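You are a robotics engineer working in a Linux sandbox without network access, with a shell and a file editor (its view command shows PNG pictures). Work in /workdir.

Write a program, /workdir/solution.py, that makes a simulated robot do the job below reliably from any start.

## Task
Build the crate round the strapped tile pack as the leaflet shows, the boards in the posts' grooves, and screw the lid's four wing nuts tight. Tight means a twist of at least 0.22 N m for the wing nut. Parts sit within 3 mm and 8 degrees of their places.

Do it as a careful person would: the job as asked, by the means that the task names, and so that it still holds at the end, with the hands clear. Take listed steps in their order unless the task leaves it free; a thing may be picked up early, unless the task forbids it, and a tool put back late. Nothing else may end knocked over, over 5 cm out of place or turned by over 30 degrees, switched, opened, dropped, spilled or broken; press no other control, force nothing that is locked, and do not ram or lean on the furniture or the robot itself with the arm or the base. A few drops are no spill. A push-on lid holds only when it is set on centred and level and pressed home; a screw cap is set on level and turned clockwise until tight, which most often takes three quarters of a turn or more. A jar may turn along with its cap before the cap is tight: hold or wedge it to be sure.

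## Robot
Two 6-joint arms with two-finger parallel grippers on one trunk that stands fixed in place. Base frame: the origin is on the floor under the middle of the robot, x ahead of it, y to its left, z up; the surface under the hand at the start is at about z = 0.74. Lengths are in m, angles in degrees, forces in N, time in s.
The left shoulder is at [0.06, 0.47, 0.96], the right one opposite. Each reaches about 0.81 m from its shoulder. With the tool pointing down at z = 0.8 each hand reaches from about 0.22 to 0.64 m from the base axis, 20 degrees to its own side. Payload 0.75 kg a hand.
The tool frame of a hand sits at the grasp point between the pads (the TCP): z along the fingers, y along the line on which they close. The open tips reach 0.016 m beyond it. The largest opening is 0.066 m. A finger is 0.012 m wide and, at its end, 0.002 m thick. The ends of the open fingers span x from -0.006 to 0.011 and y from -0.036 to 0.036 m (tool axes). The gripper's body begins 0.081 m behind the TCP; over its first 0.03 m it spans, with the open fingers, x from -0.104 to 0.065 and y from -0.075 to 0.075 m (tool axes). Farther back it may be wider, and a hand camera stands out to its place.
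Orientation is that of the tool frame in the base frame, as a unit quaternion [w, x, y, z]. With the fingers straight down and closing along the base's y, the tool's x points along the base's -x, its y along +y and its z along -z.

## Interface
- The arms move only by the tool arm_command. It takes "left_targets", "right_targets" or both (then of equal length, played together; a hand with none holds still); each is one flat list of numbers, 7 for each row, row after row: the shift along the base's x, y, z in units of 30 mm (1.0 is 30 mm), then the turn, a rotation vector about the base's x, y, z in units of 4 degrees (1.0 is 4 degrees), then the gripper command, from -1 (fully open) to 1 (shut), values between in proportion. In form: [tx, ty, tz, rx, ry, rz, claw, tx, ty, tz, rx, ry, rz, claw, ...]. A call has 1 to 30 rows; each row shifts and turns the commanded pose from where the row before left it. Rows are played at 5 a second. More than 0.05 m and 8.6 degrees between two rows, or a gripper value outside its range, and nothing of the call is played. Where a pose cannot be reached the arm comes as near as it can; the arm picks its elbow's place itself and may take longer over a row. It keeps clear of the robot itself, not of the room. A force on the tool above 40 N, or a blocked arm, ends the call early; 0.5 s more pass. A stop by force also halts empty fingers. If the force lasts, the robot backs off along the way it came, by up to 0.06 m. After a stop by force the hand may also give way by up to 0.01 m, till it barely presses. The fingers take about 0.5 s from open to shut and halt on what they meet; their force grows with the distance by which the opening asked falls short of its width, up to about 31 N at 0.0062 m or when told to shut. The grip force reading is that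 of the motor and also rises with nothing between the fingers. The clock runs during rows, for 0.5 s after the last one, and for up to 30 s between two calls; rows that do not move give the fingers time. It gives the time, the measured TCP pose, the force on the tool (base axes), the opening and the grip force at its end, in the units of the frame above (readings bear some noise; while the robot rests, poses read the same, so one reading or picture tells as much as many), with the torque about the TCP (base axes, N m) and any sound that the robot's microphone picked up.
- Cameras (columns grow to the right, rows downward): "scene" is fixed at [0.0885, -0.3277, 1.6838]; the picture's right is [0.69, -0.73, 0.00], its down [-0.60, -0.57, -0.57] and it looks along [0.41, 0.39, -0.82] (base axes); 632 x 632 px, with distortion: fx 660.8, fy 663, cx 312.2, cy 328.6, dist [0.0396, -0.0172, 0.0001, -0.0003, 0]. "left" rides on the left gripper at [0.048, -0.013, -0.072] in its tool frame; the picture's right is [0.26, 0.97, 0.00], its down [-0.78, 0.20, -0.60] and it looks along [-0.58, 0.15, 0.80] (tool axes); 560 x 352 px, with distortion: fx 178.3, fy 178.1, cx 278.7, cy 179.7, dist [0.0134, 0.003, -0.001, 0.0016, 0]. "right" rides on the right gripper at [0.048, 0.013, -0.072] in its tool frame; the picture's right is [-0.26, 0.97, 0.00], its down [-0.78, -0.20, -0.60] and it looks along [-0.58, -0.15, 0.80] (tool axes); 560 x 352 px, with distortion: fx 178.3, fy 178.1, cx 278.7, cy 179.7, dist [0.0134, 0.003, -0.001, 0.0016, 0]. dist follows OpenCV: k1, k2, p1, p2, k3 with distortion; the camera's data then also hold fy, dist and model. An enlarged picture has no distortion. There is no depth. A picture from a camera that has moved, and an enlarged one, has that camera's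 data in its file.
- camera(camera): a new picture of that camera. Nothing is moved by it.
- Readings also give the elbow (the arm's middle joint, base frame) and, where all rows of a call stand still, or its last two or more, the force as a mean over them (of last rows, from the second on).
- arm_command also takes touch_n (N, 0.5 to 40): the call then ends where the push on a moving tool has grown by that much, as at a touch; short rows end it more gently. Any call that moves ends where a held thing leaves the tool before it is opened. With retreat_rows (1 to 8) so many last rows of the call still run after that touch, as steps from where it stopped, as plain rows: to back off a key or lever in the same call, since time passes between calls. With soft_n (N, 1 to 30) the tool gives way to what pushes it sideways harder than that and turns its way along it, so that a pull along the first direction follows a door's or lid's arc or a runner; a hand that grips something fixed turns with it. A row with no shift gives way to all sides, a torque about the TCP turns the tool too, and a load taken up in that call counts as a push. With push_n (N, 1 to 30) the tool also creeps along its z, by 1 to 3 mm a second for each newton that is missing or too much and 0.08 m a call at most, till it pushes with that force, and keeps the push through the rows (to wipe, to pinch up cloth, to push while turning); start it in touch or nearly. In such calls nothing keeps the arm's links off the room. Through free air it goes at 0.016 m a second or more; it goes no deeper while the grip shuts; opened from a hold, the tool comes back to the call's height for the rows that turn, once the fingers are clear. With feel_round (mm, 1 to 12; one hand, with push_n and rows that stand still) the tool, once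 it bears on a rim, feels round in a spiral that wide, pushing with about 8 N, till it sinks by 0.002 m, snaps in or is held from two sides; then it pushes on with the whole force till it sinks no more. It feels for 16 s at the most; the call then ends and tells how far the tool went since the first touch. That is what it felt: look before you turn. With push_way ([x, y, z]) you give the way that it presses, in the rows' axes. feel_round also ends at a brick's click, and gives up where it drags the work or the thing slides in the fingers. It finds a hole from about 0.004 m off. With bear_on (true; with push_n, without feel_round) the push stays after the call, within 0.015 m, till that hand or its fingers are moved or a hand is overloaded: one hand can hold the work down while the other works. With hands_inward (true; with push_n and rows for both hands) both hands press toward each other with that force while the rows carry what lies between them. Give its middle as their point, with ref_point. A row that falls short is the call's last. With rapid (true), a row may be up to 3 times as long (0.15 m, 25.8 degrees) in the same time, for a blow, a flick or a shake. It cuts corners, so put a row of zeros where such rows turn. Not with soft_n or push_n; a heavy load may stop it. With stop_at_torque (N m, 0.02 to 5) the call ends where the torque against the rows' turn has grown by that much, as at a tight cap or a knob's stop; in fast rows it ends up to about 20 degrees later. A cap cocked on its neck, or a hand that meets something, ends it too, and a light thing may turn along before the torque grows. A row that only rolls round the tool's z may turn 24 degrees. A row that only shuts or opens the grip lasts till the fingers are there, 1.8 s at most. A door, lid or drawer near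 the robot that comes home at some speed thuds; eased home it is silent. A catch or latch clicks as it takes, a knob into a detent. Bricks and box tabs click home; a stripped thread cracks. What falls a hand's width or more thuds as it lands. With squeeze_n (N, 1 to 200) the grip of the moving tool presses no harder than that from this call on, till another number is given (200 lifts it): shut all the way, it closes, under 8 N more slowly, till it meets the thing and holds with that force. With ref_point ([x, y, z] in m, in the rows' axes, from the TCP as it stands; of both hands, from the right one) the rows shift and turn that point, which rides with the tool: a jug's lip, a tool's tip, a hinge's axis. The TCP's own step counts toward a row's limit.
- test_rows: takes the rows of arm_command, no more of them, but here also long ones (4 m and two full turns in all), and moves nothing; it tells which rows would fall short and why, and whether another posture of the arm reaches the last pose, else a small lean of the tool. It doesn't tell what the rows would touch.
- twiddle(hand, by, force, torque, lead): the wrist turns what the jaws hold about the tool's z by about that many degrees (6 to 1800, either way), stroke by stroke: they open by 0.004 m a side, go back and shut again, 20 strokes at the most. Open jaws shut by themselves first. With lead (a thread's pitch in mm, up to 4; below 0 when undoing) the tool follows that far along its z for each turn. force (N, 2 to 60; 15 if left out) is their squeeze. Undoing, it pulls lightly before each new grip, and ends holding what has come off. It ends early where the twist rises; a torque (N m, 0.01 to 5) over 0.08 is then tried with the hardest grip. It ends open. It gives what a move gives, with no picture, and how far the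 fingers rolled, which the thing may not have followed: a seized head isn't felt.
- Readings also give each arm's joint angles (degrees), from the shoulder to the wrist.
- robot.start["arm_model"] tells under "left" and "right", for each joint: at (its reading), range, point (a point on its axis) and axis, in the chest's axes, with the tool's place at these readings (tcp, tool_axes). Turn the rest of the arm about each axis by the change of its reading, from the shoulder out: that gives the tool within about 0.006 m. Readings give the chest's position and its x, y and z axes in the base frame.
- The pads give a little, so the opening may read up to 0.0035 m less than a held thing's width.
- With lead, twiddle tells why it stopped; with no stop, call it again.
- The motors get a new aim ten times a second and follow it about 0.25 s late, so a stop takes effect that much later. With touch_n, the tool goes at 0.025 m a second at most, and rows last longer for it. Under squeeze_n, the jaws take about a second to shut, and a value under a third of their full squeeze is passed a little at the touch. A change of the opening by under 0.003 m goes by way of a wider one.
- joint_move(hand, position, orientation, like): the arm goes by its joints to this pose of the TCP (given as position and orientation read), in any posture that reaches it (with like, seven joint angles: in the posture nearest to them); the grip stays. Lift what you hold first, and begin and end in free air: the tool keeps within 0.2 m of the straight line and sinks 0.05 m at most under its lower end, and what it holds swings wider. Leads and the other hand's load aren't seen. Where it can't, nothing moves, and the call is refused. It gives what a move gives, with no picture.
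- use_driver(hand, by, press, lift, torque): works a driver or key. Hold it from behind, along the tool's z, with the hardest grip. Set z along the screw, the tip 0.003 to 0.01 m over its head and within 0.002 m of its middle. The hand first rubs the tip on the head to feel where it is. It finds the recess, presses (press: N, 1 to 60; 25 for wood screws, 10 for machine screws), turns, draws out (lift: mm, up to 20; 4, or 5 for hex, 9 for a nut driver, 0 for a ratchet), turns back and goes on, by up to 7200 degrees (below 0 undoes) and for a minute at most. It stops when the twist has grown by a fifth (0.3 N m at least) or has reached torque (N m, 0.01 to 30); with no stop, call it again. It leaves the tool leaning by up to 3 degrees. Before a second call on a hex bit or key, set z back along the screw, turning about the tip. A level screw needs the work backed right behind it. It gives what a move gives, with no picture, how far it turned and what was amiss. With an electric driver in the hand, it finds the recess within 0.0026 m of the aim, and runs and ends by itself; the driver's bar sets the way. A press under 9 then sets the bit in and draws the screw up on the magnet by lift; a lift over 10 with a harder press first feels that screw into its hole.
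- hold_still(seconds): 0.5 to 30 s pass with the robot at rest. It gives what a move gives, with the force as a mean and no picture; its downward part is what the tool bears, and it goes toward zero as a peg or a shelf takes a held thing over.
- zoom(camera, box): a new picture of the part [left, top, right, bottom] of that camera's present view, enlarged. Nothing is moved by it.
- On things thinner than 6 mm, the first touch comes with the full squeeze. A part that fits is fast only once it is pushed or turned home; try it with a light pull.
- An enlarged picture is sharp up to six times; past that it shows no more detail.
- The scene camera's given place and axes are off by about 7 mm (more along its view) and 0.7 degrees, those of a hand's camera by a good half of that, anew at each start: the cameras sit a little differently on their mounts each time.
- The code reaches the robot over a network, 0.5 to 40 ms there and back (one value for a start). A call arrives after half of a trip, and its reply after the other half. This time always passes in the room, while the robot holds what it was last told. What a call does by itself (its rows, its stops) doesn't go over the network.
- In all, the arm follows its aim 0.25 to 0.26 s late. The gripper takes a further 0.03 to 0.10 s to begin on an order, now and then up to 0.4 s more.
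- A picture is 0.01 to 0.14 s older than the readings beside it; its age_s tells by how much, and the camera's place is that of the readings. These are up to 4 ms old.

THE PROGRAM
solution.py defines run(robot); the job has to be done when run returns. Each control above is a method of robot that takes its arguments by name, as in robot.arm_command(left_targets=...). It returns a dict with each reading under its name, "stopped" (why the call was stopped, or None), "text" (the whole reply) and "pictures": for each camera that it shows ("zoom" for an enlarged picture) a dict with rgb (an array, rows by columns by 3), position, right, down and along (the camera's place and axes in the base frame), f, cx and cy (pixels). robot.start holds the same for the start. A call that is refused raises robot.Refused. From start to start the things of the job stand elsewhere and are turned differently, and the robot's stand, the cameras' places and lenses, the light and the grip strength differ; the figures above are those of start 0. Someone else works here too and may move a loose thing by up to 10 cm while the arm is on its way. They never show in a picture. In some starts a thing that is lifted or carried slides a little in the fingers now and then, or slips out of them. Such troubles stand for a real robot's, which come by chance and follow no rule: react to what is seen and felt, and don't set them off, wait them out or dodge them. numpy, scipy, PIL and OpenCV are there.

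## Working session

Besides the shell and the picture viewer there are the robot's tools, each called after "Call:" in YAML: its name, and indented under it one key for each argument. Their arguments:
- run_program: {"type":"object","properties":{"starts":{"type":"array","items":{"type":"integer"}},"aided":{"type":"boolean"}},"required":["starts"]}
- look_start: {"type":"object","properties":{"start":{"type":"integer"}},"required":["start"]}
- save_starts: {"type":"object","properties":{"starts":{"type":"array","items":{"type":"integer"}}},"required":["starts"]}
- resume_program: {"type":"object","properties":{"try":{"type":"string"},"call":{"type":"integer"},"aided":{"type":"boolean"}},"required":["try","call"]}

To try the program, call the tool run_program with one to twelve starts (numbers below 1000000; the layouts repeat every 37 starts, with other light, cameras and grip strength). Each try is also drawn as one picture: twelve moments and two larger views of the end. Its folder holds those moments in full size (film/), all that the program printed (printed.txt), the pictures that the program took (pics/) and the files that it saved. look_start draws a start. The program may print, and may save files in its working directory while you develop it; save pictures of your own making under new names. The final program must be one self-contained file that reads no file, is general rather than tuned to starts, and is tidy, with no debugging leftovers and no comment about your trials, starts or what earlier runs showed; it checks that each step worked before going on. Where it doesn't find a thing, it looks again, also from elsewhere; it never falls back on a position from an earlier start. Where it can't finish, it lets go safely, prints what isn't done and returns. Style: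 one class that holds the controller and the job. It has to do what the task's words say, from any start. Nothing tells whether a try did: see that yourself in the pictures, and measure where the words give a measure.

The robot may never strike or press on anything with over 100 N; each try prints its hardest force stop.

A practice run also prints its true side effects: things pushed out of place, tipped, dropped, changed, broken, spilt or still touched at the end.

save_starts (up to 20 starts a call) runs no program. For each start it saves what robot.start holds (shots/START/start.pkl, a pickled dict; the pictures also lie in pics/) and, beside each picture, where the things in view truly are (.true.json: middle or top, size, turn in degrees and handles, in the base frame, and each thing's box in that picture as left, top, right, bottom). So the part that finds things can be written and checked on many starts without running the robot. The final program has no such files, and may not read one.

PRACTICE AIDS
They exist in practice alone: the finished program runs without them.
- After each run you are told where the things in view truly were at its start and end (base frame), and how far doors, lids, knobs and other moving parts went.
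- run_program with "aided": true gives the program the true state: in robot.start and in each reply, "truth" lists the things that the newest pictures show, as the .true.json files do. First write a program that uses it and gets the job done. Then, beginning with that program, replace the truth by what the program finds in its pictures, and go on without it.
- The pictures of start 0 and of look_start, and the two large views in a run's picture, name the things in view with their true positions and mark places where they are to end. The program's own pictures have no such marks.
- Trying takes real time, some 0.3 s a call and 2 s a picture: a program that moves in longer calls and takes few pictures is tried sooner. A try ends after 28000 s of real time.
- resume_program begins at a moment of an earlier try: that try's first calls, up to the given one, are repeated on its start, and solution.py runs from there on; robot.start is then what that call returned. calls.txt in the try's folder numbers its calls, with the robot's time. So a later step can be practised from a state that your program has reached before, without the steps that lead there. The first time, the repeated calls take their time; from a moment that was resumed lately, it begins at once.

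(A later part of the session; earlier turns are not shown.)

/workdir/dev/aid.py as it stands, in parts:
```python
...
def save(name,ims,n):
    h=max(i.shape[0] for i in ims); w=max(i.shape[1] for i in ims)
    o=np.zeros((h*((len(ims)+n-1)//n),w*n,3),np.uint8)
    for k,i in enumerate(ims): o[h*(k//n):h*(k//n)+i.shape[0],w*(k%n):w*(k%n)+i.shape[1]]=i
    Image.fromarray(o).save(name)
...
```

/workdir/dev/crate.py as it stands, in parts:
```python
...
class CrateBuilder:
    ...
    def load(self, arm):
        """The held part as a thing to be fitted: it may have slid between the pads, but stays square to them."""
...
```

View /tmp/f261.png

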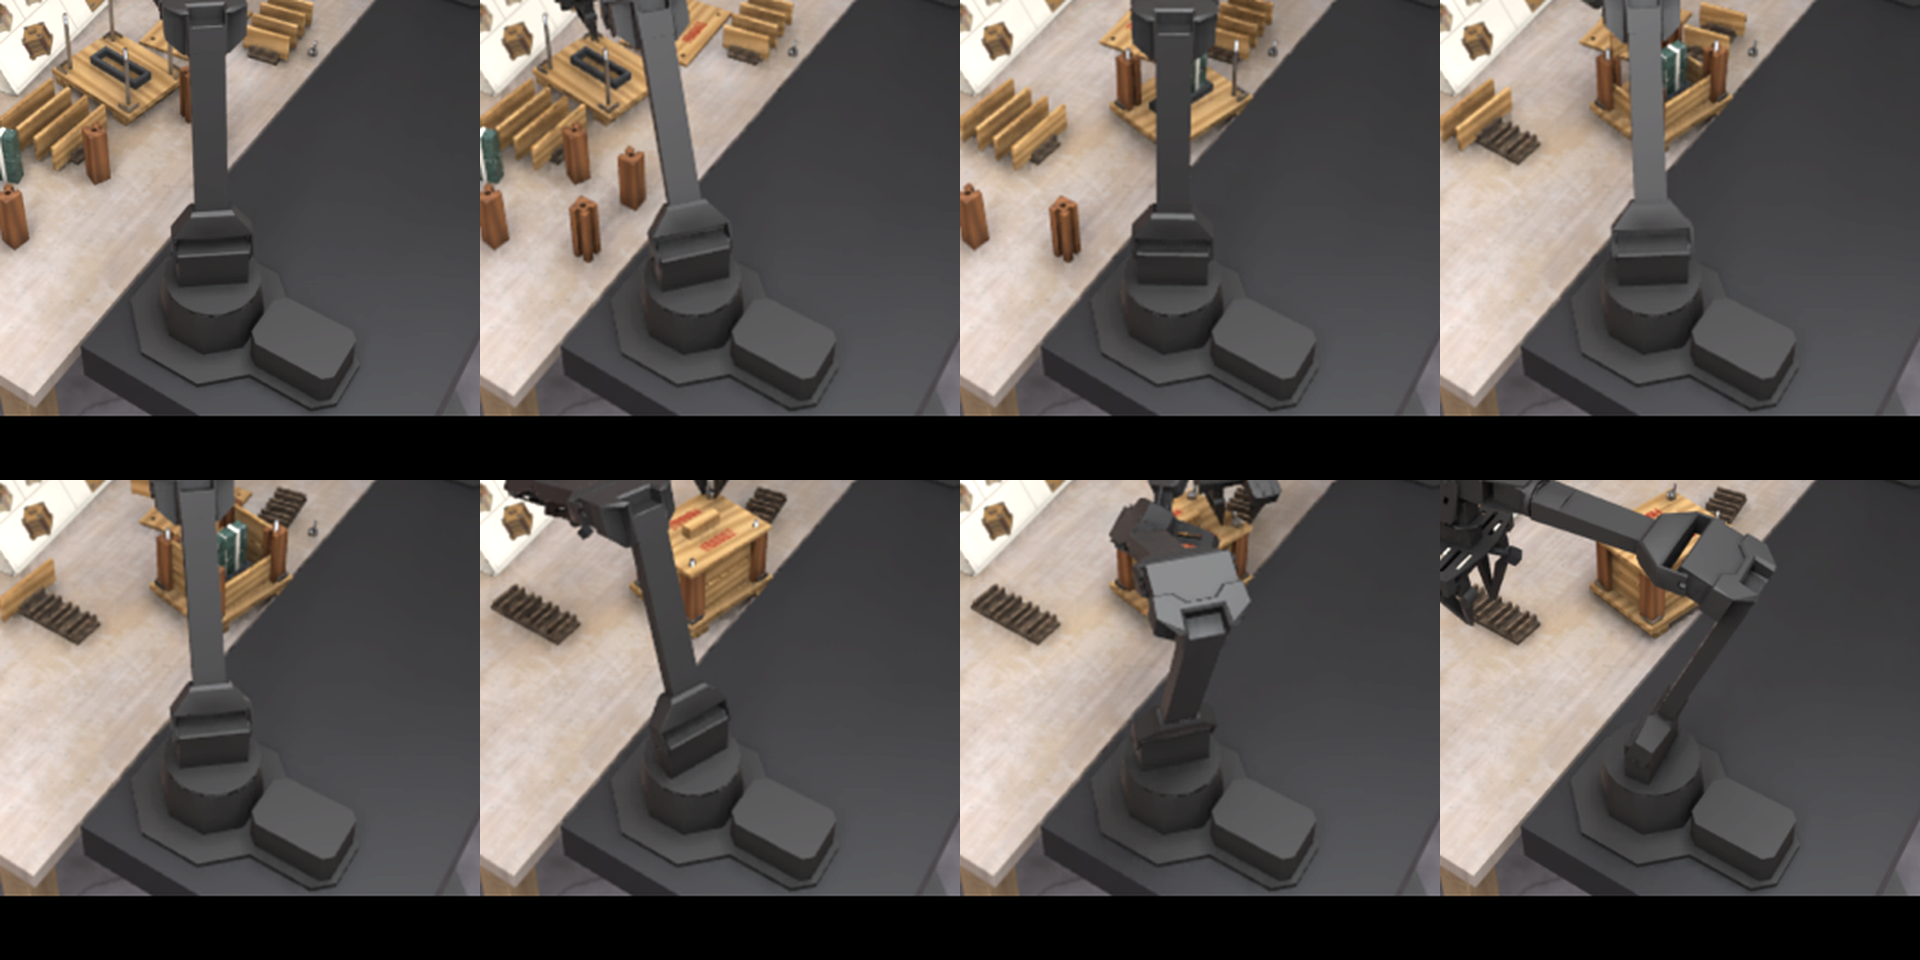

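```bash
cd /workdir/runs/058_start261; python3 - <<'E'
from PIL import Image
import glob
fs=sorted(glob.glob('film/*.png'))
ims=[Image.open(f) for f in fs]
sel=[0,1,3,4,5,8,9,11]
W=Image.new('RGB',(4*400,2*400))
for k,i in enumerate(sel):
    im=ims[i].convert('RGB')
    W.paste(im.crop((240,90,420,270)).resize((400,400),Image.LANCZOS).point(lambda v:min(255,v*1.3)),((k%4)*400,(k//4)*400))
W.save('/tmp/f261.png')
E
cat /workdir/src/f_look.py
```

```text
    # ------------------------------------------------------------ cameras and calibration

    def camera(self, arm):
        return self.tool(arm) @ arm.mount

    def screens(self):
        """The grippers, which hide parts of every picture."""
        return [Record(shape=gripper_shape(round(arm.gap / MM)), T=self.tool(arm)) for arm in self.arms]

    def snap(self, arm, points, margin=0.01, most=4.0, doubt=None):
        """A picture that covers the points, enlarged up to so many times, from an arm's camera or else the scene camera."""
        name = arm.hand if arm else "scene"
        lens = self.lenses[name]
        camera = self.camera(arm) if arm else picture_pose(lens)
        size, local = np.array(lens["rgb"].shape[1::-1]), apply(inverse(camera), points)
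        depth = np.maximum(local[:, 2:], 0.02)
        low = np.clip(((local[:, :2] - margin) / depth).min(0) * lens["f"] + [lens["cx"], lens["cy"]], 0, size)
        high = np.clip(((local[:, :2] + margin) / depth).max(0) * lens["f"] + [lens["cx"], lens["cy"]], 0, size)
        half = size * np.clip(((high - low) / size).max(), 1 / most, 1) / 2
        middle = np.clip((low + high) / 2, half, size - half)
        box = [int(v) for v in np.round(np.r_[middle - half, middle + half])]
        return make_view(self.robot.zoom(camera=name, box=box)["pictures"]["zoom"], camera, self.screens(), doubt)

    @staticmethod
    def viewpoint(arm, eye, target, roll=0.0, off_axis=12 * DEG, aside=0.0):
        """Tool pose that has the camera at the eye and the target in the part of its picture above the fingers."""
        way = unit(np.asarray(target, float) - eye)
        outward = np.asarray(eye)[:2] - arm.stand[:2, 3]
        level = turn_z(np.arctan2(outward[1], outward[0]) + np.pi / 2)[:, 0]
        side = unit(level - way * (level @ way))
        R = np.array([np.cross(side, way), side, way]).T @ turn_z(roll) @ rotation([aside, 0, 0]) @ turn_y(off_axis)
        return pose(eye - R @ arm.mount[:3, 3], R)

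    def look_down(self, arm, place, radius, height=0.38, swing=0.0):
        """A picture of a round patch of the table, from as nearly above it as the arm reaches, or from one side."""
        target = np.r_[place[:2], TABLE + 0.03]
        outward = unit((target - arm.stand[:3, 3]) * [1, 1, 0])
        for back in np.arange(0, 0.6, 0.02):
            eye = target + UP * height - back * outward + swing * np.cross(UP, outward)
            goal = self.viewpoint(arm, eye, target, off_axis=9 * DEG)
            q = self.reach(arm, goal)
            if q is not None and q[2] > BENT and abs(goal[1, 3]) < 0.56:
                self.travel(arm, goal)
                return self.snap(arm, target + radius * np.array([turn_z(k * np.pi / 4)[0] for k in range(8)]), 0)
        return None

    def scan_for_base(self):
        """Finds the base roughly, with the scene camera or else with those of the hands."""
        area, kind = np.array([[0.2, -0.35], [0.8, 0.35]]), KINDS["base"]
        views = (self.look_down(arm, (x, y), 0.24, 0.42) for x in (0.48, 0.36, 0.6) for y in (0.04, -0.08, 0.16) for arm in self.arms)
        for view in filter(None, itertools.chain([self.snap(None, box_corners((0.17, -0.3, TABLE), (0.75, 0.3, 0.8)))], views)):
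            for fit in find_parts(view, kind, 1, area, slack=5):
                if fit.score > kind.least:
                    self.base.T = levelled(fit.T)
                    return
        raise RuntimeError("the crate's base is not to be seen")

    def sight_base(self, arm, margin):
        """Finds the base in a picture of the hand's camera and keeps the sighting for the calibration."""
        view = self.snap(arm, apply(self.base.T, BASE.corners), margin, 6)
        radius = int(view.focal * 1.5 * margin / np.linalg.norm((view.camera - self.base.T)[:3, 3])) + 5
        fits = [fit_shape([view], BASE, T, spread_of(20, 20, 6, 6), (9, 5, 2.5, 1.2, 0.6))
                for T in slid_poses(view, BASE, self.base.T, radius)]
        best = max(fits, key=lambda fit: fit.score, default=None)
        self.trace("sight", view, best)
        if best is None or best.score < 0.48 or best.count < 300:
            return False
        doubt = np.linalg.inv(best.information) * 4 + np.diag(spread_of(0.2, 0.2, 0.04, 0.04)) ** 2
        self.sightings.append(Record(arm=arm, read=arm.read, M=inverse(view.camera) @ best.T,
                                     weight=np.linalg.cholesky(np.linalg.inv(doubt)).T))
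        return True

    def calibrate(self):
        """Fits each arm's joint offsets, camera mount and stand, and the base's place, to the sightings of the base.

        Returns how far each sighting is from agreeing, in its own standard deviations.
        """
        middle = pose(BASE.centre)
        own_spread = np.r_[np.full(6, 2.5 * DEG), spread_of(3, 6, 0.35, 0.35), spread_of(3, 2, 0.35, 0.01)]
        spread = np.r_[own_spread, own_spread, 0.05, 0.05, 0.2]

        def settings(x, arm):
            own = x[:18] if arm is self.arms[0] else x[18:36]
            return own[:6], arm.stated_mount @ small_pose(own[6:12]), pose(SHOULDER[arm.hand]) @ small_pose(own[12:])

        def base_at(x):
            return self.base.T @ pose([*x[36:38], 0], turn_z(x[38]))

        def misfit(x):
            errors, T = [], base_at(x) @ middle
            for sighting in self.sightings:
                offsets, mount, stand = settings(x, sighting.arm)
                seen = tool_at(stand, sighting.read + offsets) @ mount @ sighting.M @ middle
                errors.append(sighting.weight @ pose_change(inverse(seen) @ T))
            return np.array(errors)

        x = np.zeros(len(spread))
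        for round_ in range(6):
            errors = misfit(x)
            trust = 1 / np.sqrt(1 + (errors ** 2).sum(1, keepdims=True) / 30) if round_ > 1 else 1
            J = np.array([((misfit(x + step) - errors) * trust).ravel() for step in np.eye(len(x)) * 1e-6]).T / 1e-6
            x -= np.linalg.solve(J.T @ J + np.diag(spread ** -2), J.T @ (errors * trust).ravel() + x / spread ** 2)
        errors = np.linalg.norm(misfit(x), axis=1)
        for arm in self.arms:
            arm.offsets, arm.mount, arm.stand = settings(x, arm)
        self.base.T = base_at(x)
        return errors

    def learn_arms(self):
        """Looks at the base from many postures of each arm, to learn where its camera and fingers truly are."""
        postures = [(0, 0.36, 1.17, 0), (-22, 0.3, 1.22, 35), (-20, 0.45, 1.1, 75), (0, 0.24, 1.08, 30), (22, 0.32, 1.2, -20),
                    (18, 0.44, 1.09, -70), (0, 0.41, 1.21, -45), (0, 0.46, 1.08, 5), (-28, 0.38, 1.08, -15), (26, 0.38, 1.07, 40)]
        self.sightings = []
        for arm in self.arms:
            found = 0
            for swing, radius, height, roll in postures:
                way = self.base.T[:2, 3] - arm.stand[:2, 3]
                eye = np.r_[arm.stand[:2, 3] + radius * turn_z(arm.side * swing * DEG)[:2, :2] @ unit(way), height]
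                goal = self.viewpoint(arm, eye, self.base.T[:3, 3] + 0.05 * UP, arm.side * roll * DEG, 18 * DEG)
                if self.reach(arm, goal) is not None:
                    self.travel(arm, goal)
                    if self.sight_base(arm, 0.05 if found < 2 else 0.02):
                        found += 1
                        errors = self.calibrate()
            self.park(arm)
            self.trace("calibrated", arm, found, errors)
            if found < 5 or np.sort(errors)[-2] > 8:
                raise RuntimeError("the %s arm's sightings of the base do not agree" % arm.hand)

    # ------------------------------------------------------------ finding the parts

    def missing(self, name):
        return KINDS[name].number - sum(standing(part.kind) == standing(name) for part in self.loose + self.seated)

    def all_found(self):
        return not any(map(self.missing, PARTS))

    def take_stock(self, arm, place, radius=0.15, height=0.38, swing=0.0, level=None):
        """Looks at a patch of the table, and adds the missing parts that an enlarged picture bears out.

        They are looked for on the table and in the racks, or else on that level above the table. One that was lost may
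        also lie on its side.
        """
        view = None if self.all_found() else self.look_down(arm, place, radius, height, swing)
        names = [name for name in HOLDS if view and (name in PARTS or (self.lost and not level))]
        for name in filter(self.missing, names):
            kind = KINDS[name] if level is None else Record(**{**vars(KINDS[name]), "foot": level})
            known = [thing for thing in self.things() if thing.shape is not RACK and (kind.foot < 0.1 or thing.T[2, 3] > TABLE + 0.136)]
            guesses = find_parts(view, kind, self.missing(name) + 1, WORK_AREA, known)
            for guess in itertools.takewhile(lambda _: self.missing(name), guesses):
                close, others = self.snap(arm, apply(guess.T, kind.shape.corners), 0.01, 6), self.things() + without(guesses, guess)
                fit = closest_fit(close, KINDS[name], [guess.T], others, (2, 1, 0.5))
                self.trace("stock", name, guess, close, fit, others)
                if fit.score > kind.least and fit.weakest > 0.18 and fit.count > 0.2 * len(kind.shape.points):
                    self.loose.append(Record(kind=name, shape=fit.shape, T=levelled(fit.T @ pose(fit.shape.high * UP), kind.foot)))
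                    if kind.foot and level is None:
                        self.fixtures.append(Record(shape=RACK, T=levelled(fit.T)))

    def survey(self):
        """Looks the table over, again from other sides while parts are missing."""
        if len(self.fixtures) == 1:
            view = self.snap(None, box_corners((0.55, -0.35, TABLE), (1.0, 0.45, 1.0)))
            leaflets = find_parts(view, KINDS["leaflet"], 1, np.array([[0.45, -0.4], [1.0, 0.45]]), slack=3)
            self.fixtures += [Record(shape=fit.shape, T=levelled(fit.T)) for fit in leaflets]
        for variety, arm in itertools.product((0, 1, 1), self.arms):
            for x, y in SURVEY_PLACES:
                dx, dy, drop, swing = variety * self.chance.uniform(-1, 1, 4) * (0.04, 0.05, 0.06, 0.14)
                self.take_stock(arm, (x + dx, y * arm.side + dy), 0.15, 0.38 - abs(drop), swing)
            self.park(arm)
        if not self.all_found():
            raise RuntimeError("not all parts are to be seen: " + ", ".join(filter(self.missing, PARTS)))

    def find_front(self):
        """Finds the table's front edge: the first long straight edge between the parts and the robot."""
        view = self.look_down(self.arms[0], (0.3, 0.0), 0.17)
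        self.front = min(apply(thing.T, thing.shape.corners)[:, 0].min() for thing in [self.base, *self.loose])
        strip = from_above(view, view.lab, TABLE, np.array([0.15, -0.1]), 2 * MM, (int((self.front - 0.15) / (2 * MM)), 100))
        edges = np.flatnonzero(np.median(np.linalg.norm(gradients(strip)[0], axis=2), axis=0) > 1.5)
        if len(edges):
            self.front = 0.15 + 2 * MM * edges[-1]
        self.trace("front", self.front)

    def find_crate(self):
        """Finds the crate, as far as it is built, after it has been pushed or moved."""
        kind = make_kind(self.crate_shape(self.seated), 1, 180, 2.5, 0.33, heading=yaw_of(self.base.T))
        place = self.base.T[:2, 3]
        for swing, arm in itertools.product((0, 0.08, -0.08), self.arms[::1 if place[1] > 0 else -1]):
            self.park(arm.other)
            view = None if arm.held else self.look_down(arm, place, 0.22, 0.45, swing)
            for fit in find_parts(view, kind, 1, place + [[-0.13], [0.13]], slack=2) if view else ():
                self.trace("refit", view, self.base, fit, ())
                if fit.score > kind.least:
                    self.base.T, self.lost = levelled(fit.T), None
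                    return
        raise RuntimeError("the crate is not to be seen")

    def search(self):
        """Looks for what was lost round the place where it was last seen, on each level that it may stand on, then all over."""
        place, levels = self.lost.T[:2, 3], [None]
        if "board" in self.lost.kind:
            levels.insert(int(self.lost.T[2, 3] > TABLE + 4 * MM), 0.0)
        if self.lost.kind == "lid":
            levels.append(RACK.high[2])
        elif np.linalg.norm(place - self.base.T[:2, 3]) < 0.13 and self.seated:
            levels.append((LID_SPOTS if self.lost.kind == "nut" else PACK_SPOTS)[0][2, 3])
        for swing, level in itertools.product((0, 0.08, -0.08), levels):
            self.take_stock(self.arms[int(place[1] < 0)], place, 0.18, 0.38, swing, level)
        if not self.all_found():
            self.survey()
        self.lost = None

    def trace(self, *what):
        pass
```

View /tmp/f261.png

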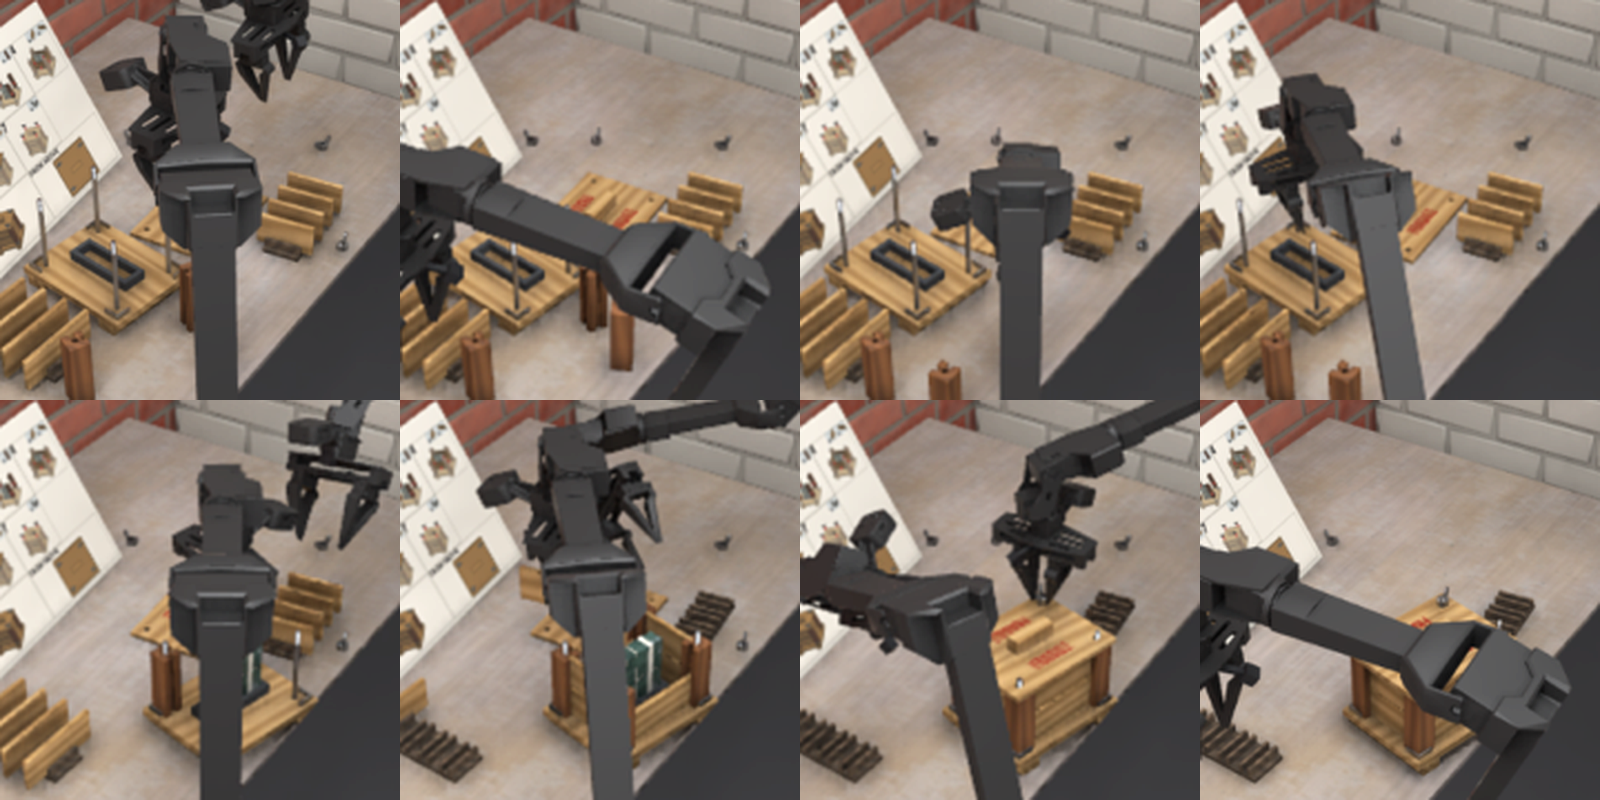

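Call:
save_starts:
  starts: [261]

```text
shots/261: start.pkl, pics/000_scene.true.json, pics/000_right.true.json, pics/000_left.true.json
```

```bash
cd /workdir; ls runs | awk -F'start' '{if ($2%37==2) print $0}'; cat dev/dry3.py; cat src/d_room.py
```

```text
031_start2
047_start2
049_start76
053_start187
054_start2
058_start261
"""dry runs on surveyed layouts (seed<74) and on recombined ones: python3 dry3.py seeds..."""
from dry2 import *
DB=pickle.load(open('/workdir/dev/laydb.pkl','rb'))
POOL={k:[(x*MM,y*MM) for parts,f in DB.values() for n,x,y,a in parts if n==k] for k in HOLDS}
def gap(c,p): return looked_up(room_map(without(c.things(p),c.fixtures[0]),0),spread_on_table(np.array([*p.T[:2,3],yaw_of(p.T)]),footprint(p.shape,0.005))).min()
def real(s):
    c=make(s); parts,c.front=DB[s]; c.loose=[]; c.fixtures=c.fixtures[:1]
    for n,x,y,a in parts:
        T=on_table(x*MM,y*MM,a*DEG); c.loose.append(Record(kind=n,shape=KINDS[n].shape,T=raised(T,KINDS[n].foot)))
        if KINDS[n].foot: c.fixtures.append(Record(shape=RACK,T=T))
    return c
def layout3(s,rng):
    keys=sorted(DB); c=real(keys[s%len(keys)])
    if s>=70:
        shift=pose(np.r_[rng.uniform(-0.03,0.03),rng.uniform(-0.04,0.04),0]); shift[0,3]=max(shift[0,3],0.184-c.front); c.front+=shift[0,3]
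        for t in [c.base,*c.loose,*c.fixtures[1:]]: t.T=shift@t.T
        c.loose=[p for p in c.loose if 'board' in p.kind or p.kind=='pack' and np.hypot(*(p.T[:2,3]-SHOULDER['left'][:2]))<0.62 or p.kind=='lid' and rng.random()<0.5]
        T=c.base.T
        for _ in range(20):
            c.base.T=T@pose(R=turn_z(rng.uniform(0,7)))
            if gap(c,c.base)>0.02 and apply(c.base.T,BASE.corners)[:,0].min()>c.front+0.01: break
        else: c.base.T=T
        for k in ('pack','lid','post','nut'):
            for _ in range(400):
                if not c.missing(k): break
                xy=np.array(POOL[k][rng.integers(len(POOL[k]))])+rng.normal(0,0.02,2); p=Record(kind=k,shape=KINDS[k].shape,T=on_table(*xy,rng.uniform(0,7)))
                if min(np.hypot(*(xy-h[:2])) for h in SHOULDER.values())<{'pack':0.62,'lid':0.66}.get(k,0.712) and xy[0]>c.front+0.019+0.07*(k in('lid','pack')) and gap(c,p)>0.022: c.loose.append(p)
    return c
def one(s):
    rng=np.random.default_rng(s); c=layout3(s,rng); c.__class__=Dry2; c.out=[]; c.minq=99; c.minroom=1; c.rng=rng
    if not c.all_found(): return '%d n18 incomplete'%s
    kind=rng.choice(['nut','nut','lid','lid','pack','post']); c.victim=rng.choice([p for p in c.loose if p.kind==kind]) if s>=35 and rng.random()<0.6 else None
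    t=time.time(); c.build(); tr=[o for o in c.out if 'TROUBLE' in o and 'moved' not in o]
    short='%d n%d minq %.0f room %.0f %.0fs relays %d'%(s,len(c.seated),c.minq,c.minroom/MM,time.time()-t,sum(o[:2]=='r:' for o in c.out))
    if len(c.seated)<18: pickle.dump({k:v for k,v in vars(c).items() if k!='robot'},open('/tmp/fail%d.pkl'%s,'wb'))
    return short+(' '+' '.join(dict.fromkeys(o for o in c.out if 'moved' not in o))[-200:] if tr or os.environ.get('V') else '')
if __name__=='__main__':
    if sys.argv[1]=='gaps':
        G={}
        for s in sorted(DB):
            c=real(s)
            for p in c.loose+[c.base]:
                if 'board' not in p.kind: G.setdefault(p.kind,[]).append(gap(c,p)/MM)
        for k,v in G.items(): print(k,np.sort(v)[[0,1,2,5,10]].round())
        sys.exit()
    import multiprocessing as mp
    with mp.Pool(2) as p:
        for o in p.imap_unordered(one,map(int,sys.argv[1:])): print(o,flush=True)


# ---------------------------------------------------------------- room to move, holds and seats

MAP_CORNER, MAP_SIZE = np.array([0.0, -0.9]), (1100, 1800)
TIGHT, ROOMY, AMPLE, WIDE = (2, 1.5), (4, 2), (8, 3), (16, 18)
SQUEEZES = ((ROOMY, False), (TIGHT, False), (TIGHT, True))
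SURVEY_PLACES = ((0.52, 0.32), (0.32, 0.32), (0.32, 0.2), (0.32, 0.06), (0.48, 0.08), (0.62, 0.14), (0.72, 0.28), (0.68, 0.58),
                 (0.56, 0.6), (0.44, 0.48), (0.36, 0.62), (0.24, 0.4))
HAND_BALLS = np.array([(0, -30, -20), (0, 30, -20), (0, -50, -85), (0, 50, -85), (40, 0, -85), (-85, 0, -118),
                       (-10, 0, -130), (-10, 0, -190)]) * MM
PAD = np.array([2, 0, 8]) * MM
RELEASE = 7 * MM
STROKE_END = 145 * DEG
TWIST = 0.32
SPANNER, WING_LAG = 21.5 * MM, 49 * DEG
QUICK_STROKES = 9
CAMERA_DOUBT = spread_of(2, 2, 0.4, 0.4)
NUT_SPREAD = spread_of(1, 3, 0.5, 12)


def height_map(things, margins):
    """The height of what stands on each square millimetre of the table, grown sideways and upward by the margins."""
    heights, pieces = np.full(MAP_SIZE, TABLE, np.float32), []
    for thing in things:
        pieces += [(apply(thing.T, box_corners(box[:3], box[3:])), margins[0]) for box in thing.shape.solids]
        pieces += [(apply(thing.T, [(x, y, z1)] * 2), margins[0] + r / MM) for x, y, _, z1, r in thing.shape.rods]
    for corners, margin in sorted(pieces, key=lambda piece: piece[0][:, 2].max()):
        hull = cv2.convexHull(np.round((corners[:, :2] - MAP_CORNER) / MM).astype(np.int32)[:, ::-1].copy())
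        cv2.fillConvexPoly(heights, hull, float(corners[:, 2].max()))
        cv2.polylines(heights, [hull], True, float(corners[:, 2].max()), int(2 * margin))
    return heights + margins[1] * MM


def room_map(things, front):
    """How far each square millimetre of the table is from the things and from the line x = front."""
    free = height_map(things, (1, 0)) < TABLE + MM
    free[:int((front - MAP_CORNER[0]) / MM)] = False
    return cv2.distanceTransform(free.astype(np.uint8), cv2.DIST_L2, 5) * MM


def looked_up(chart, points):
    cells = np.clip(np.round((points[..., :2] - MAP_CORNER) / MM).astype(int), 0, np.array(MAP_SIZE) - 1)
    return chart[cells[..., 0], cells[..., 1]]


def rise_to_clear(heights, points):
    """How far the points have to rise to be above the map; less than zero where they are."""
    return float((looked_up(heights, points) - points[:, 2]).max())


def spread_on_table(places, points):
    """Where points lie that ride on things at the given places (x, y, yaw)."""
    x, y, yaw = np.moveaxis(places, -1, 0)[..., None]
    c, s = np.cos(yaw), np.sin(yaw)
    return np.stack([x + c * points[:, 0] - s * points[:, 1], y + s * points[:, 0] + c * points[:, 1]], axis=-1)


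def footprint(shape, spacing=0.016):
    """Points all over the patch of table that a shape covers."""
    return np.array(list(itertools.product(*(np.linspace(low, high, int((high - low) / spacing) + 2)
                                             for low, high in zip(shape.low[:2], shape.high[:2])))))


def cheapest_paths(tolls, start):
    """Costs from the start to all cells of a grid with a toll for each cell, and the cell before each on the way."""
    cells, links = np.arange(tolls.size).reshape(tolls.shape), []
    for step in list(itertools.product((-1, 0, 1), repeat=tolls.ndim))[:3 ** tolls.ndim // 2]:
        a, b = (cells[tuple(slice(max(way * d, 0), n + min(way * d, 0)) for d, n in zip(step, tolls.shape))].ravel() for way in (1, -1))
        costs = (tolls.flat[a] + tolls.flat[b]) / 2 * np.linalg.norm(step)
        links.append(np.array([costs, a, b])[:, costs < np.inf])
    costs, a, b = np.hstack(links)
    graph = coo_matrix((costs, (a.astype(int), b.astype(int))), (tolls.size,) * 2)
    return csgraph.dijkstra(graph, directed=False, indices=start, return_predecessors=True)


def without(things, *left_out):
    return [thing for thing in things if not any(thing is other for other in left_out)]


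def built_on(T, parts):
    """Seated parts as things, for a base that has the pose T."""
    return [Record(shape=part.shape, T=T @ part.seat, spread=spread_of(2, 1, 0.5, 2)) for part in parts]


def arm_points(stand, q, gap, load=None):
    """Points on the gripper, on the underside of the forearm, and on a load that is given in the tool's axes."""
    T, elbow, wrist, axes = arm_chain(stand, q)
    forearm = np.linspace(wrist, elbow, 12)[:, None] + np.outer([-0.03, 0, 0.03], axes[1]) - 0.04 * UP
    points = gripper_shape(round(gap / MM)).points
    return np.vstack([apply(T, points if load is None else np.vstack([points, load])), forearm.reshape(-1, 3)])


def arm_balls(stand, q):
    """Middles of balls, 4 cm in radius, that cover an arm from the elbow on."""
    T, elbow, wrist, _ = arm_chain(stand, q)
    return np.vstack([apply(T, HAND_BALLS), np.linspace(wrist, elbow, 6)])


def swept_balls(arm, goals):
    return np.vstack([arm_balls(arm.stand, joints_for(arm.stand, goal)) for goal in goals])


def room_between(balls, others):
    return np.linalg.norm(balls[:, None] - others, axis=2).min() - 0.08


def make_holds(places, headings, width, opening, heavy=False):
    """Ways to hold a part: the tool's pose in the part's axes, leaning about the line on which the fingers close."""
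    return [Record(G=pointing(np.array(place) * MM, heading * DEG, tilt * DEG) @ pose(-PAD), width=width * MM,
                   opening=opening * MM, tilt=tilt, heavy=heavy, square=None,
                   cost=abs(tilt) / 30 + (tilt / 45) ** 2 + (abs(place[0]) + place[2] - places[0][2]) / 25 + 0.3 * (tilt < 0))
            for place in places for heading in headings for tilt in range(-60, 61, 10)]


def aslant(hold, angle):
    """A hold that leans sideways by some degrees, for a part that is too far for the square one."""
    G = raised(hold.G @ pose(PAD, rotation([angle * DEG, 0, 0])) @ pose(-PAD), min(abs(angle) * 0.3, 4) * MM)
    return Record(G=G, width=hold.width, opening=hold.opening + abs(angle) * 0.35 * MM, tilt=hold.tilt, heavy=hold.heavy,
                  square=hold, cost=hold.cost + abs(angle) / 4)


def end_holds(x, z, width, opening, tilts):
    """Holds near either end of a part, with the hand leaning outward by one of the tilts."""
    return [hold for hold in make_holds([(x, 0, z), (-x, 0, z)], (0, 180), width, opening)
            if abs(hold.tilt) in tilts and hold.G[0, 2] * hold.G[0, 3] < 0]


PARTS = ("pack", "post", "long board", "short board", "lid", "nut")
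HOLDS = {
    "pack": make_holds([(0, 0, 68), (0, 0, 82)], (0, 180), 23.5, 42, heavy=True),
    "post": make_holds([(0, 0, 72), (0, 0, 87)], (0, 90, 180, 270), 30, 46),
    "long board": make_holds([(x, 0, 41) for x in (-40, -20, 0, 20, 40)], (0, 180), 8, 24),
    "short board": make_holds([(x, 0, 41) for x in (-24, -12, 0, 12, 24)], (0, 180), 8, 24),
    "lid": make_holds([(0, 0, 22)], (0, 180), 21.6, 40),
    "nut": (make_holds([(0, -1, 13)], [90], 38, 52) + make_holds([(0, 1, 13)], [270], 38, 52)
            + make_holds([(-15.5, 0, 16.5), (15.5, 0, 16.5)], (0, 180), 4.2, 26)),
    "lying post": end_holds(20, 16, 30, 48, (30, 40, 50)),
    "lying long board": end_holds(40, 12, 52, 66, (10, 20, 30)),
    "lying short board": end_holds(28, 12, 52, 66, (10, 20, 30)),
}
TAKING_OVER = {"long board": end_holds(32, 38, 8, 40, (20, 30)), "short board": end_holds(26, 38, 8, 40, (20, 30))}
FINGERTIPS_ON = make_holds([(0, 0, 8), (-25, 0, 8), (25, 0, 8)], range(0, 360, 45), 0, 16)
POST_UPRIGHT = [pose([-52 * MM * way, 0, 15 * MM], turn_y(way * np.pi / 2)) for way in (-1, 1)]
BOARD_UPRIGHT = [pose([0, -26 * MM * way, 4 * MM], rotation([-way * np.pi / 2, 0, 0])) for way in (-1, 1)]
MEETING_PLACE = (0.48, 0.0, 0.98)
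CORNERS = [(-75, -55), (75, -55), (75, 55), (-75, 55)]
LID_SPOTS = [pose(np.array([x, y, 140]) * MM, turn_z(yaw * DEG))
             for x, y in ((0, 45), (0, -45), (66, 0), (-66, 0)) for yaw in range(0, 360, 30)]
PACK_SPOTS = [pose(UP * 128 * MM, turn_z(yaw * DEG)) for yaw in (0, 180)]
ROD_HOLDS = [Record(G=pointing(np.array([*corner, 130]) * MM, heading * DEG, tilt * DEG) @ pose(-PAD), width=7.4 * MM,
                    opening=28 * MM, heavy=False, square=None, cost=tilt / 60, corner=(corner[0] * MM, corner[1] * MM))
             for corner in CORNERS for heading in range(0, 360, 20) for tilt in range(0, 61, 15)]


FEET = {name: np.array(points) * MM for name, points in {
    "pack": [(-49, 0, 0), (49, 0, 0)], "post": [(0, 0, 0)], "long board": [(-64, 0, 0), (64, 0, 0)],
    "short board": [(-44, 0, 0), (44, 0, 0)], "lid": [(-75, -55, 0), (75, -55, 0), (75, 55, 0), (-75, 55, 0)], "nut": [(0, 0, 0)]}.items()}


def standing(name):
    """The kind that a part is of when it has not fallen over."""
    return name.replace("lying ", "")


def easiest_first(ways):
    return sorted((way for way in ways if way.cost < np.inf), key=lambda way: way.cost)


def stretch_cost(elbow):
    """How awkward an arm is whose elbow is bent no more than that."""
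    return np.maximum(0.0, 55 - elbow / DEG) / 15 + (np.maximum(0.0, 44 - elbow / DEG) / 4) ** 2


def least_costs(ways, poses):
    """For each pose of a part and each way of holding it, a cost that it cannot be cheaper than."""
    costs = []
    for way in ways:
        wrist = (way.hold.square or way.hold).G @ [0, 0, -HAND_LENGTH, 1]
        spans = np.linalg.norm((poses @ wrist)[:, :3] + 0.045 * UP - way.arm.stand[:3, 3], axis=1)
        elbows = ARM_BEND + np.arccos(np.clip((spans ** 2 - UPPER_ARM ** 2 - FOREARM ** 2) / (2 * UPPER_ARM * FOREARM), -1, 1))
        costs.append(way.cost + (way.hold.square or way.hold).cost + np.where(elbows > JOINT_LOW[2], stretch_cost(elbows), np.inf))
    return np.array(costs).T


def clearing(part, hold):
    """How far above a hold the tool has its fingertips well clear of the part's top."""
    return apply(part.T, part.shape.corners)[:, 2].max() - apply(part.T @ hold.G, PAD)[2] + 0.017


def gripping(arm, hold):
    return arm.gap > 1.2 * MM and abs(arm.gap - hold.width + MM) < 3.5 * MM


def burdened(arm):
    return arm.held is not None and arm.hold.heavy


def standing_hold(arm):
    """The tool's pose in the axes of its part, raised where the fingertips would reach below the part's foot."""
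    G = inverse(arm.grip)
    return raised(G, max(0, 3 * MM - apply(G, gripper_shape(round(arm.gap / MM)).points)[:, 2].min()))


def centred(grip, hold):
    """A part's pose in the tool's axes, once the closing fingers have squared it up between them."""
    normal = grip[:3, :3] @ hold.G[:3, 1]
    squared = pose(PAD) @ pose(R=rotation(np.cross(normal, [0, 1, 0]))) @ pose(-PAD) @ grip
    return pose([0, -apply(squared, hold.G[:3, 3])[1], 0]) @ squared


def make_seat(kind, place, yaws, mouth, play, hover=18, fall=0, bite=2.5):
    """A part's place in the crate, in mm.

    mouth is the height at which the part begins to be guided, bite how far below that it surely is, play how far off it
    may come to the mouth, and fall how far it may slide down by itself.
    """
    return Record(kind=kind, poses=[pose(np.array(place) * MM, turn_z(yaw * DEG)) for yaw in yaws],
                  mouth=mouth * MM, play=play * MM, hover=hover * MM, fall=fall * MM, bite=bite * MM)


STEPS = [
    ("the tile pack", [make_seat("pack", (0, 0, 28), (0, 180), 44, 1.3)]),
    ("the posts", [make_seat("post", (*corner, 28), [90 * k], 151, 0.9) for k, corner in enumerate(CORNERS)]),
    *((name, [make_seat("short board", (x, 0, z), (90, 270), 132, 1.0, 30, 55) for x in (-75, 75)]
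       + [make_seat("long board", (0, y, z), (0, 180), 132, 1.0, 30, 55) for y in (-55, 55)])
      for name, z in (("the lower boards", 28), ("the upper boards", 80))),
    ("the lid", [make_seat("lid", (0, 0, 132), (0, 180), 151, 1.0)]),
    ("the wing nuts", [make_seat("nut", (*corner, 140), range(0, 360, 15), 151, 0.8, bite=1.3) for corner in CORNERS]),
]
```

```bash
cd /workdir; python3 - <<'E'
import json,glob,pickle
for f in glob.glob('shots/261/pics/*.true.json'):
    d=json.load(open(f)); print(f)
    for t in (d if isinstance(d,list) else d.get('things',d)):
        print('  ',{k:v for k,v in t.items() if k in('name','middle','top','turn','size')} if isinstance(t,dict) else t)
s=pickle.load(open('shots/261/start.pkl','rb')); print(s['chest position'])
DB=pickle.load(open('dev/laydb.pkl','rb')); print(sorted(DB)); print(DB.get(2), DB.get(39))
E
cat dev/dry2.py; cat dev/dry.py | head -80; grep -n "leaflet" -i src/*.py
```

```text
shots/261/pics/000_scene.true.json
   {'name': 'crate base', 'size': [0.2, 0.16, 0.151]}
   {'name': 'strapped tile pack', 'size': [0.099, 0.024, 0.1]}
   {'name': 'grooved post', 'size': [0.03, 0.03, 0.104]}
   {'name': 'grooved post', 'size': [0.03, 0.03, 0.104]}
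   {'name': 'grooved post', 'size': [0.03, 0.03, 0.104]}
   {'name': 'grooved post', 'size': [0.03, 0.03, 0.104]}
   {'name': 'long side board', 'size': [0.132, 0.008, 0.052]}
   {'name': 'long side board', 'size': [0.132, 0.008, 0.052]}
   {'name': 'long side board', 'size': [0.132, 0.008, 0.052]}
   {'name': 'long side board', 'size': [0.132, 0.008, 0.052]}
   {'name': 'short side board', 'size': [0.092, 0.008, 0.052]}
   {'name': 'short side board', 'size': [0.092, 0.008, 0.052]}
   {'name': 'short side board', 'size': [0.092, 0.008, 0.052]}
   {'name': 'short side board', 'size': [0.092, 0.008, 0.052]}
   {'name': 'crate lid', 'size': [0.19, 0.15, 0.032]}
   {'name': 'wing nut', 'size': [0.038, 0.018, 0.02]}
shots/261/pics/000_right.true.json
   {'name': 'crate base', 'size': [0.2, 0.16, 0.151]}
   {'name': 'strapped tile pack', 'size': [0.099, 0.024, 0.1]}
   {'name': 'grooved post', 'size': [0.03, 0.03, 0.104]}
   {'name': 'grooved post', 'size': [0.03, 0.03, 0.104]}
   {'name': 'grooved post', 'size': [0.03, 0.03, 0.104]}
   {'name': 'grooved post', 'size': [0.03, 0.03, 0.104]}
   {'name': 'long side board', 'size': [0.132, 0.008, 0.052]}
   {'name': 'long side board', 'size': [0.132, 0.008, 0.052]}
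   {'name': 'long side board', 'size': [0.132, 0.008, 0.052]}
   {'name': 'long side board', 'size': [0.132, 0.008, 0.052]}
   {'name': 'short side board', 'size': [0.092, 0.008, 0.052]}
   {'name': 'short side board', 'size': [0.092, 0.008, 0.052]}
   {'name': 'short side board', 'size': [0.092, 0.008, 0.052]}
   {'name': 'short side board', 'size': [0.092, 0.008, 0.052]}
   {'name': 'crate lid', 'size': [0.19, 0.15, 0.032]}
   {'name': 'wing nut', 'size': [0.038, 0.018, 0.02]}
shots/261/pics/000_left.true.json
   {'name': 'crate base', 'size': [0.2, 0.16, 0.151]}
   {'name': 'strapped tile pack', 'size': [0.099, 0.024, 0.1]}
   {'name': 'grooved post', 'size': [0.03, 0.03, 0.104]}
   {'name': 'grooved post', 'size': [0.03, 0.03, 0.104]}
   {'name': 'grooved post', 'size': [0.03, 0.03, 0.104]}
   {'name': 'grooved post', 'size': [0.03, 0.03, 0.104]}
   {'name': 'long side board', 'size': [0.132, 0.008, 0.052]}
   {'name': 'long side board', 'size': [0.132, 0.008, 0.052]}
   {'name': 'long side board', 'size': [0.132, 0.008, 0.052]}
   {'name': 'long side board', 'size': [0.132, 0.008, 0.052]}
   {'name': 'short side board', 'size': [0.092, 0.008, 0.052]}
   {'name': 'short side board', 'size': [0.092, 0.008, 0.052]}
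   {'name': 'short side board', 'size': [0.092, 0.008, 0.052]}
   {'name': 'short side board', 'size': [0.092, 0.008, 0.052]}
   {'name': 'crate lid', 'size': [0.19, 0.15, 0.032]}
   {'name': 'wing nut', 'size': [0.038, 0.018, 0.02]}
[0.0001, 0.0001, 0.96]
[0, 1, 2, 3, 4, 5, 6, 7, 8, 9, 10, 11, 12, 13, 14, 15, 17, 19, 20, 21, 22, 23, 24, 25, 26, 27, 28, 29, 30, 31, 32, 33, 34, 35, 36]
([('pack', 551.8, 362.6, 16.3), ('long board', 540.2, 238.2, 86.7), ('long board', 579.9, 235.9, 86.8), ('long board', 500.4, 240.1, 86.7), ('long board', 460.2, 242.7, 86.7), ('post', 271.8, 116.4, -153.6), ('post', 349.6, 67.6, 60.0), ('post', 400.5, 275.1, -116.5), ('lid', 476.3, -152.4, -86.8), ('post', 427.2, 454.3, -99.9), ('nut', 697.9, -273.8, -15.0), ('short board', 320.9, -151.2, 6.4), ('short board', 333.5, -271.0, 6.3), ('short board', 329.1, -229.0, 6.4), ('short board', 325.2, -190.6, 6.4), ('nut', 248.0, -204.2, -77.3), ('nut', 406.1, -436.9, 74.7), ('nut', 601.7, -334.9, -73.9)], 0.22799999999999998) None
"""dry runs with set-down noise and one thing moved by someone else: python3 dry2.py seeds..."""
from dry import *
import dry
class Dry2(Dry):
    def set_down(c,arm,T):
        part=arm.held; super().set_down(arm,T)
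        part.T=part.T@pose(np.r_[c.rng.normal(0,2,2),0]*MM,turn_z(c.rng.normal(0,3)*DEG))
    def grasp(c,arm,part,hold):
        if part is c.victim:
            c.victim=None; room=room_map(c.things(part),c.front); near=lambda T:min(np.hypot(*(T[:2,3]-s[:2])) for s in SHOULDER.values())
            for _ in range(200):
                T=pose(c.rng.uniform(0.03,0.1)*turn_z(c.rng.uniform(0,7))[0])@part.T@pose(R=turn_z(c.rng.uniform(-0.4,0.4)))
                if looked_up(room,spread_on_table(np.array([*T[:2,3],yaw_of(T)]),footprint(part.shape))).min()>0.015 and near(T)<max(0.66,near(part.T)) and T[1,3]>-0.57:
                    part.T=T; c.out.append('MOVED:'+part.kind); c.lose(part,'moved')
        return super().grasp(arm,part,hold)
    def search(c): c.loose.append(c.lost); c.lost=None
def one(s):
    rng=np.random.default_rng(s); c=make(s%37); c.__class__=Dry2; c.out=[]; c.minq=99; c.minroom=1; c.rng=rng
    for k,r in (('lid',0.13),('post',0.05),('short board',0.07),('nut',0.05)):
      while c.missing(k):
        T=on_table(rng.uniform(c.front+0.04,0.66),rng.uniform(-0.52,-0.02),rng.uniform(0,6))
        if np.hypot(*(T[:2,3]-SHOULDER['right'][:2]))<0.68 and looked_up(room_map(c.things(),c.front),T[:3,3])>r: c.loose.append(Record(kind=k,shape=KINDS[k].shape,T=T))
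    for p in c.loose+[c.base]: p.T=p.T@pose(np.r_[rng.normal(0,1,2),0]*MM)
    c.front+=rng.uniform(-0.03,0.015)
    kind=rng.choice(['nut','nut','lid','lid','pack','post']); c.victim=rng.choice([p for p in c.loose if p.kind==kind])
    t=time.time(); c.build(); tr=[o for o in c.out if 'TROUBLE' in o and 'moved' not in o]
    short='%d(%d) n%d minq %.0f room %.0f %.0fs relays %d'%(s,s%37,len(c.seated),c.minq,c.minroom/MM,time.time()-t,sum(o[:2]=='r:' for o in c.out))
    if len(c.seated)<18: pickle.dump({k:v for k,v in vars(c).items() if k!='robot'},open('/tmp/fail%d.pkl'%s,'wb'))
    return short+(' '+' '.join(o for o in c.out if 'moved' not in o)[-260:] if tr or os.environ.get('V') else '')
if __name__=='__main__':
    import multiprocessing as mp
    with mp.Pool(2) as p:
        for o in p.imap(one,map(int,sys.argv[1:])): print(o,flush=True)
from t_st import *
class Dry(Dev):
    pics=False
    def trace(c,tag,*a):
        if tag=='plan':
            p=a[0]; T=c.base.T@p.put.S@p.put.hold.G; e=p.put.seat.mouth-p.put.S[2,3]+p.put.seat.hover
            q=joints_for(p.put.arm.stand,raised(T,e))[2]/DEG; qt=joints_for(p.take.arm.stand,raised(p.part.T@p.take.hold.G,0.045))[2]/DEG
            c.out.append('%s%s%d%s'%(p.part.kind[:2],p.put.arm.hand[0].upper(),p.put.hold.tilt,('(q%.0f)'%q if q<42 else '')+('(t%.0f)'%qt if qt<42 else '')+('(as)' if p.take.hold.square else '')))
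        elif tag=='relay':
            p=a[0]; qt=joints_for(p.take.arm.stand,raised(p.part.T@p.take.hold.G,0.045))[2]/DEG; qs=joints_for(p.take.arm.stand,raised(p.T@(p.take.hold.square or p.take.hold).G,0.045))[2]/DEG
            c.out.append('r:%s%s%d%s'%(p.part.kind[:2],p.take.arm.hand[0].upper(),p.take.hold.tilt,('(t%.0f)'%qt if qt<42 else '')+('(s%.0f)'%qs if qs<42 else '')+('^' if p.T[2,3]>0.75 else '')+('(as)' if p.take.hold.square else '')))
        elif tag=='hold': c.out.append('H%.1f/%.0f'%(a[1].cost,np.arccos(-a[1].goal[2,2])/DEG))
        elif tag=='trouble':
            import traceback; c.out.append('TROUBLE[%s %s]'%(a[0],[f.name for f in traceback.extract_tb(a[0].__traceback__)][2:]))
    def follow(c,*ps,**k):
        for a,p in ps:
            if len(ps)==1: c.minroom=min([c.minroom]+[room_between(arm_balls(a.stand,q),arm_balls(a.other.stand,c.joints(a.other))) for q in p])
            if len(p)>2: c.minq=min(c.minq,min(q[2] for q in p)/DEG)
            a.read=p[-1]-a.offsets; a.gap=(1-a.claw)*0.033 if a.claw<1 else a.gap
    def renew_aim(c,arm): arm.aim_known=True
    def come_over(c,arm,goal,*a,**k): arm.read=joints_for(arm.stand,goal)
    def set_gap(c,arm,gap,**k): arm.claw=claw_for(gap); arm.gap=gap
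    def roll(c,arm,angle,*a,**k): arm.read[5]+=angle
    def refit(c,arm,part): pass
    def check_grip(c,arm): pass
    def grasp(c,arm,part,hold):
        arm.read=joints_for(arm.stand,part.T@hold.G); arm.gap=hold.width; arm.claw=1; return inverse((hold.square or hold).G)
    def enter(c,put):
        goal=c.base.T@put.S; put.arm.read=joints_for(put.arm.stand,raised(goal,put.seat.mouth-put.S[2,3]-0.003)@put.hold.G); return goal
    def errors_at_mouth(c,put): return Record(inside=True),None
    def sits(c,*a): return True
    def run_down(c,nut): nut.part.twist=0.3; nut.put.arm.read=joints_for(nut.put.arm.stand,c.over_nut(nut))
    def prepare(c):
        for a in c.arms: a.read=joints_for(a.stand,c.parking_pose(a))
    def survey(c): pass
    def find_front(c): pass
def one(s):
    c=make(s); c.__class__=Dry; c.out=[]; c.minq=99; c.minroom=1; rng=np.random.default_rng(s+int(os.environ.get('SEED',0)))
    for k,r in (('lid',0.13),('post',0.05),('short board',0.07),('nut',0.05)):
      while c.missing(k):
        T=on_table(rng.uniform(c.front+0.04,0.66),rng.uniform(-0.52,-0.02),rng.uniform(0,6))
        if np.hypot(*(T[:2,3]-SHOULDER['right'][:2]))<0.68 and looked_up(room_map(c.things(),c.front),T[:3,3])>r: c.loose.append(Record(kind=k,shape=KINDS[k].shape,T=T))
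    if not c.all_found(): return '%d incomplete %s'%(s,[k for k in HOLDS if c.missing(k)])
    t=time.time(); c.build(); return '%d n%d minq %.0f room %.0f %.0fs '%(s,len(c.seated),c.minq,c.minroom/MM,time.time()-t)+' '.join(c.out)
if __name__=='__main__':
    import multiprocessing as mp
    with mp.Pool(2) as p:
        for o in p.imap(one,map(int,sys.argv[1:])): print(o,flush=True)
src/b_shapes.py:138:def leaflet_shape():
src/c_vision.py:232:    "leaflet": make_kind(leaflet_shape(), 1, 60, 5, 0.35),
src/f_look.py:164:            leaflets = find_parts(view, KINDS["leaflet"], 1, np.array([[0.45, -0.4], [1.0, 0.45]]), slack=3)
src/f_look.py:165:            self.fixtures += [Record(shape=fit.shape, T=levelled(fit.T)) for fit in leaflets]
```

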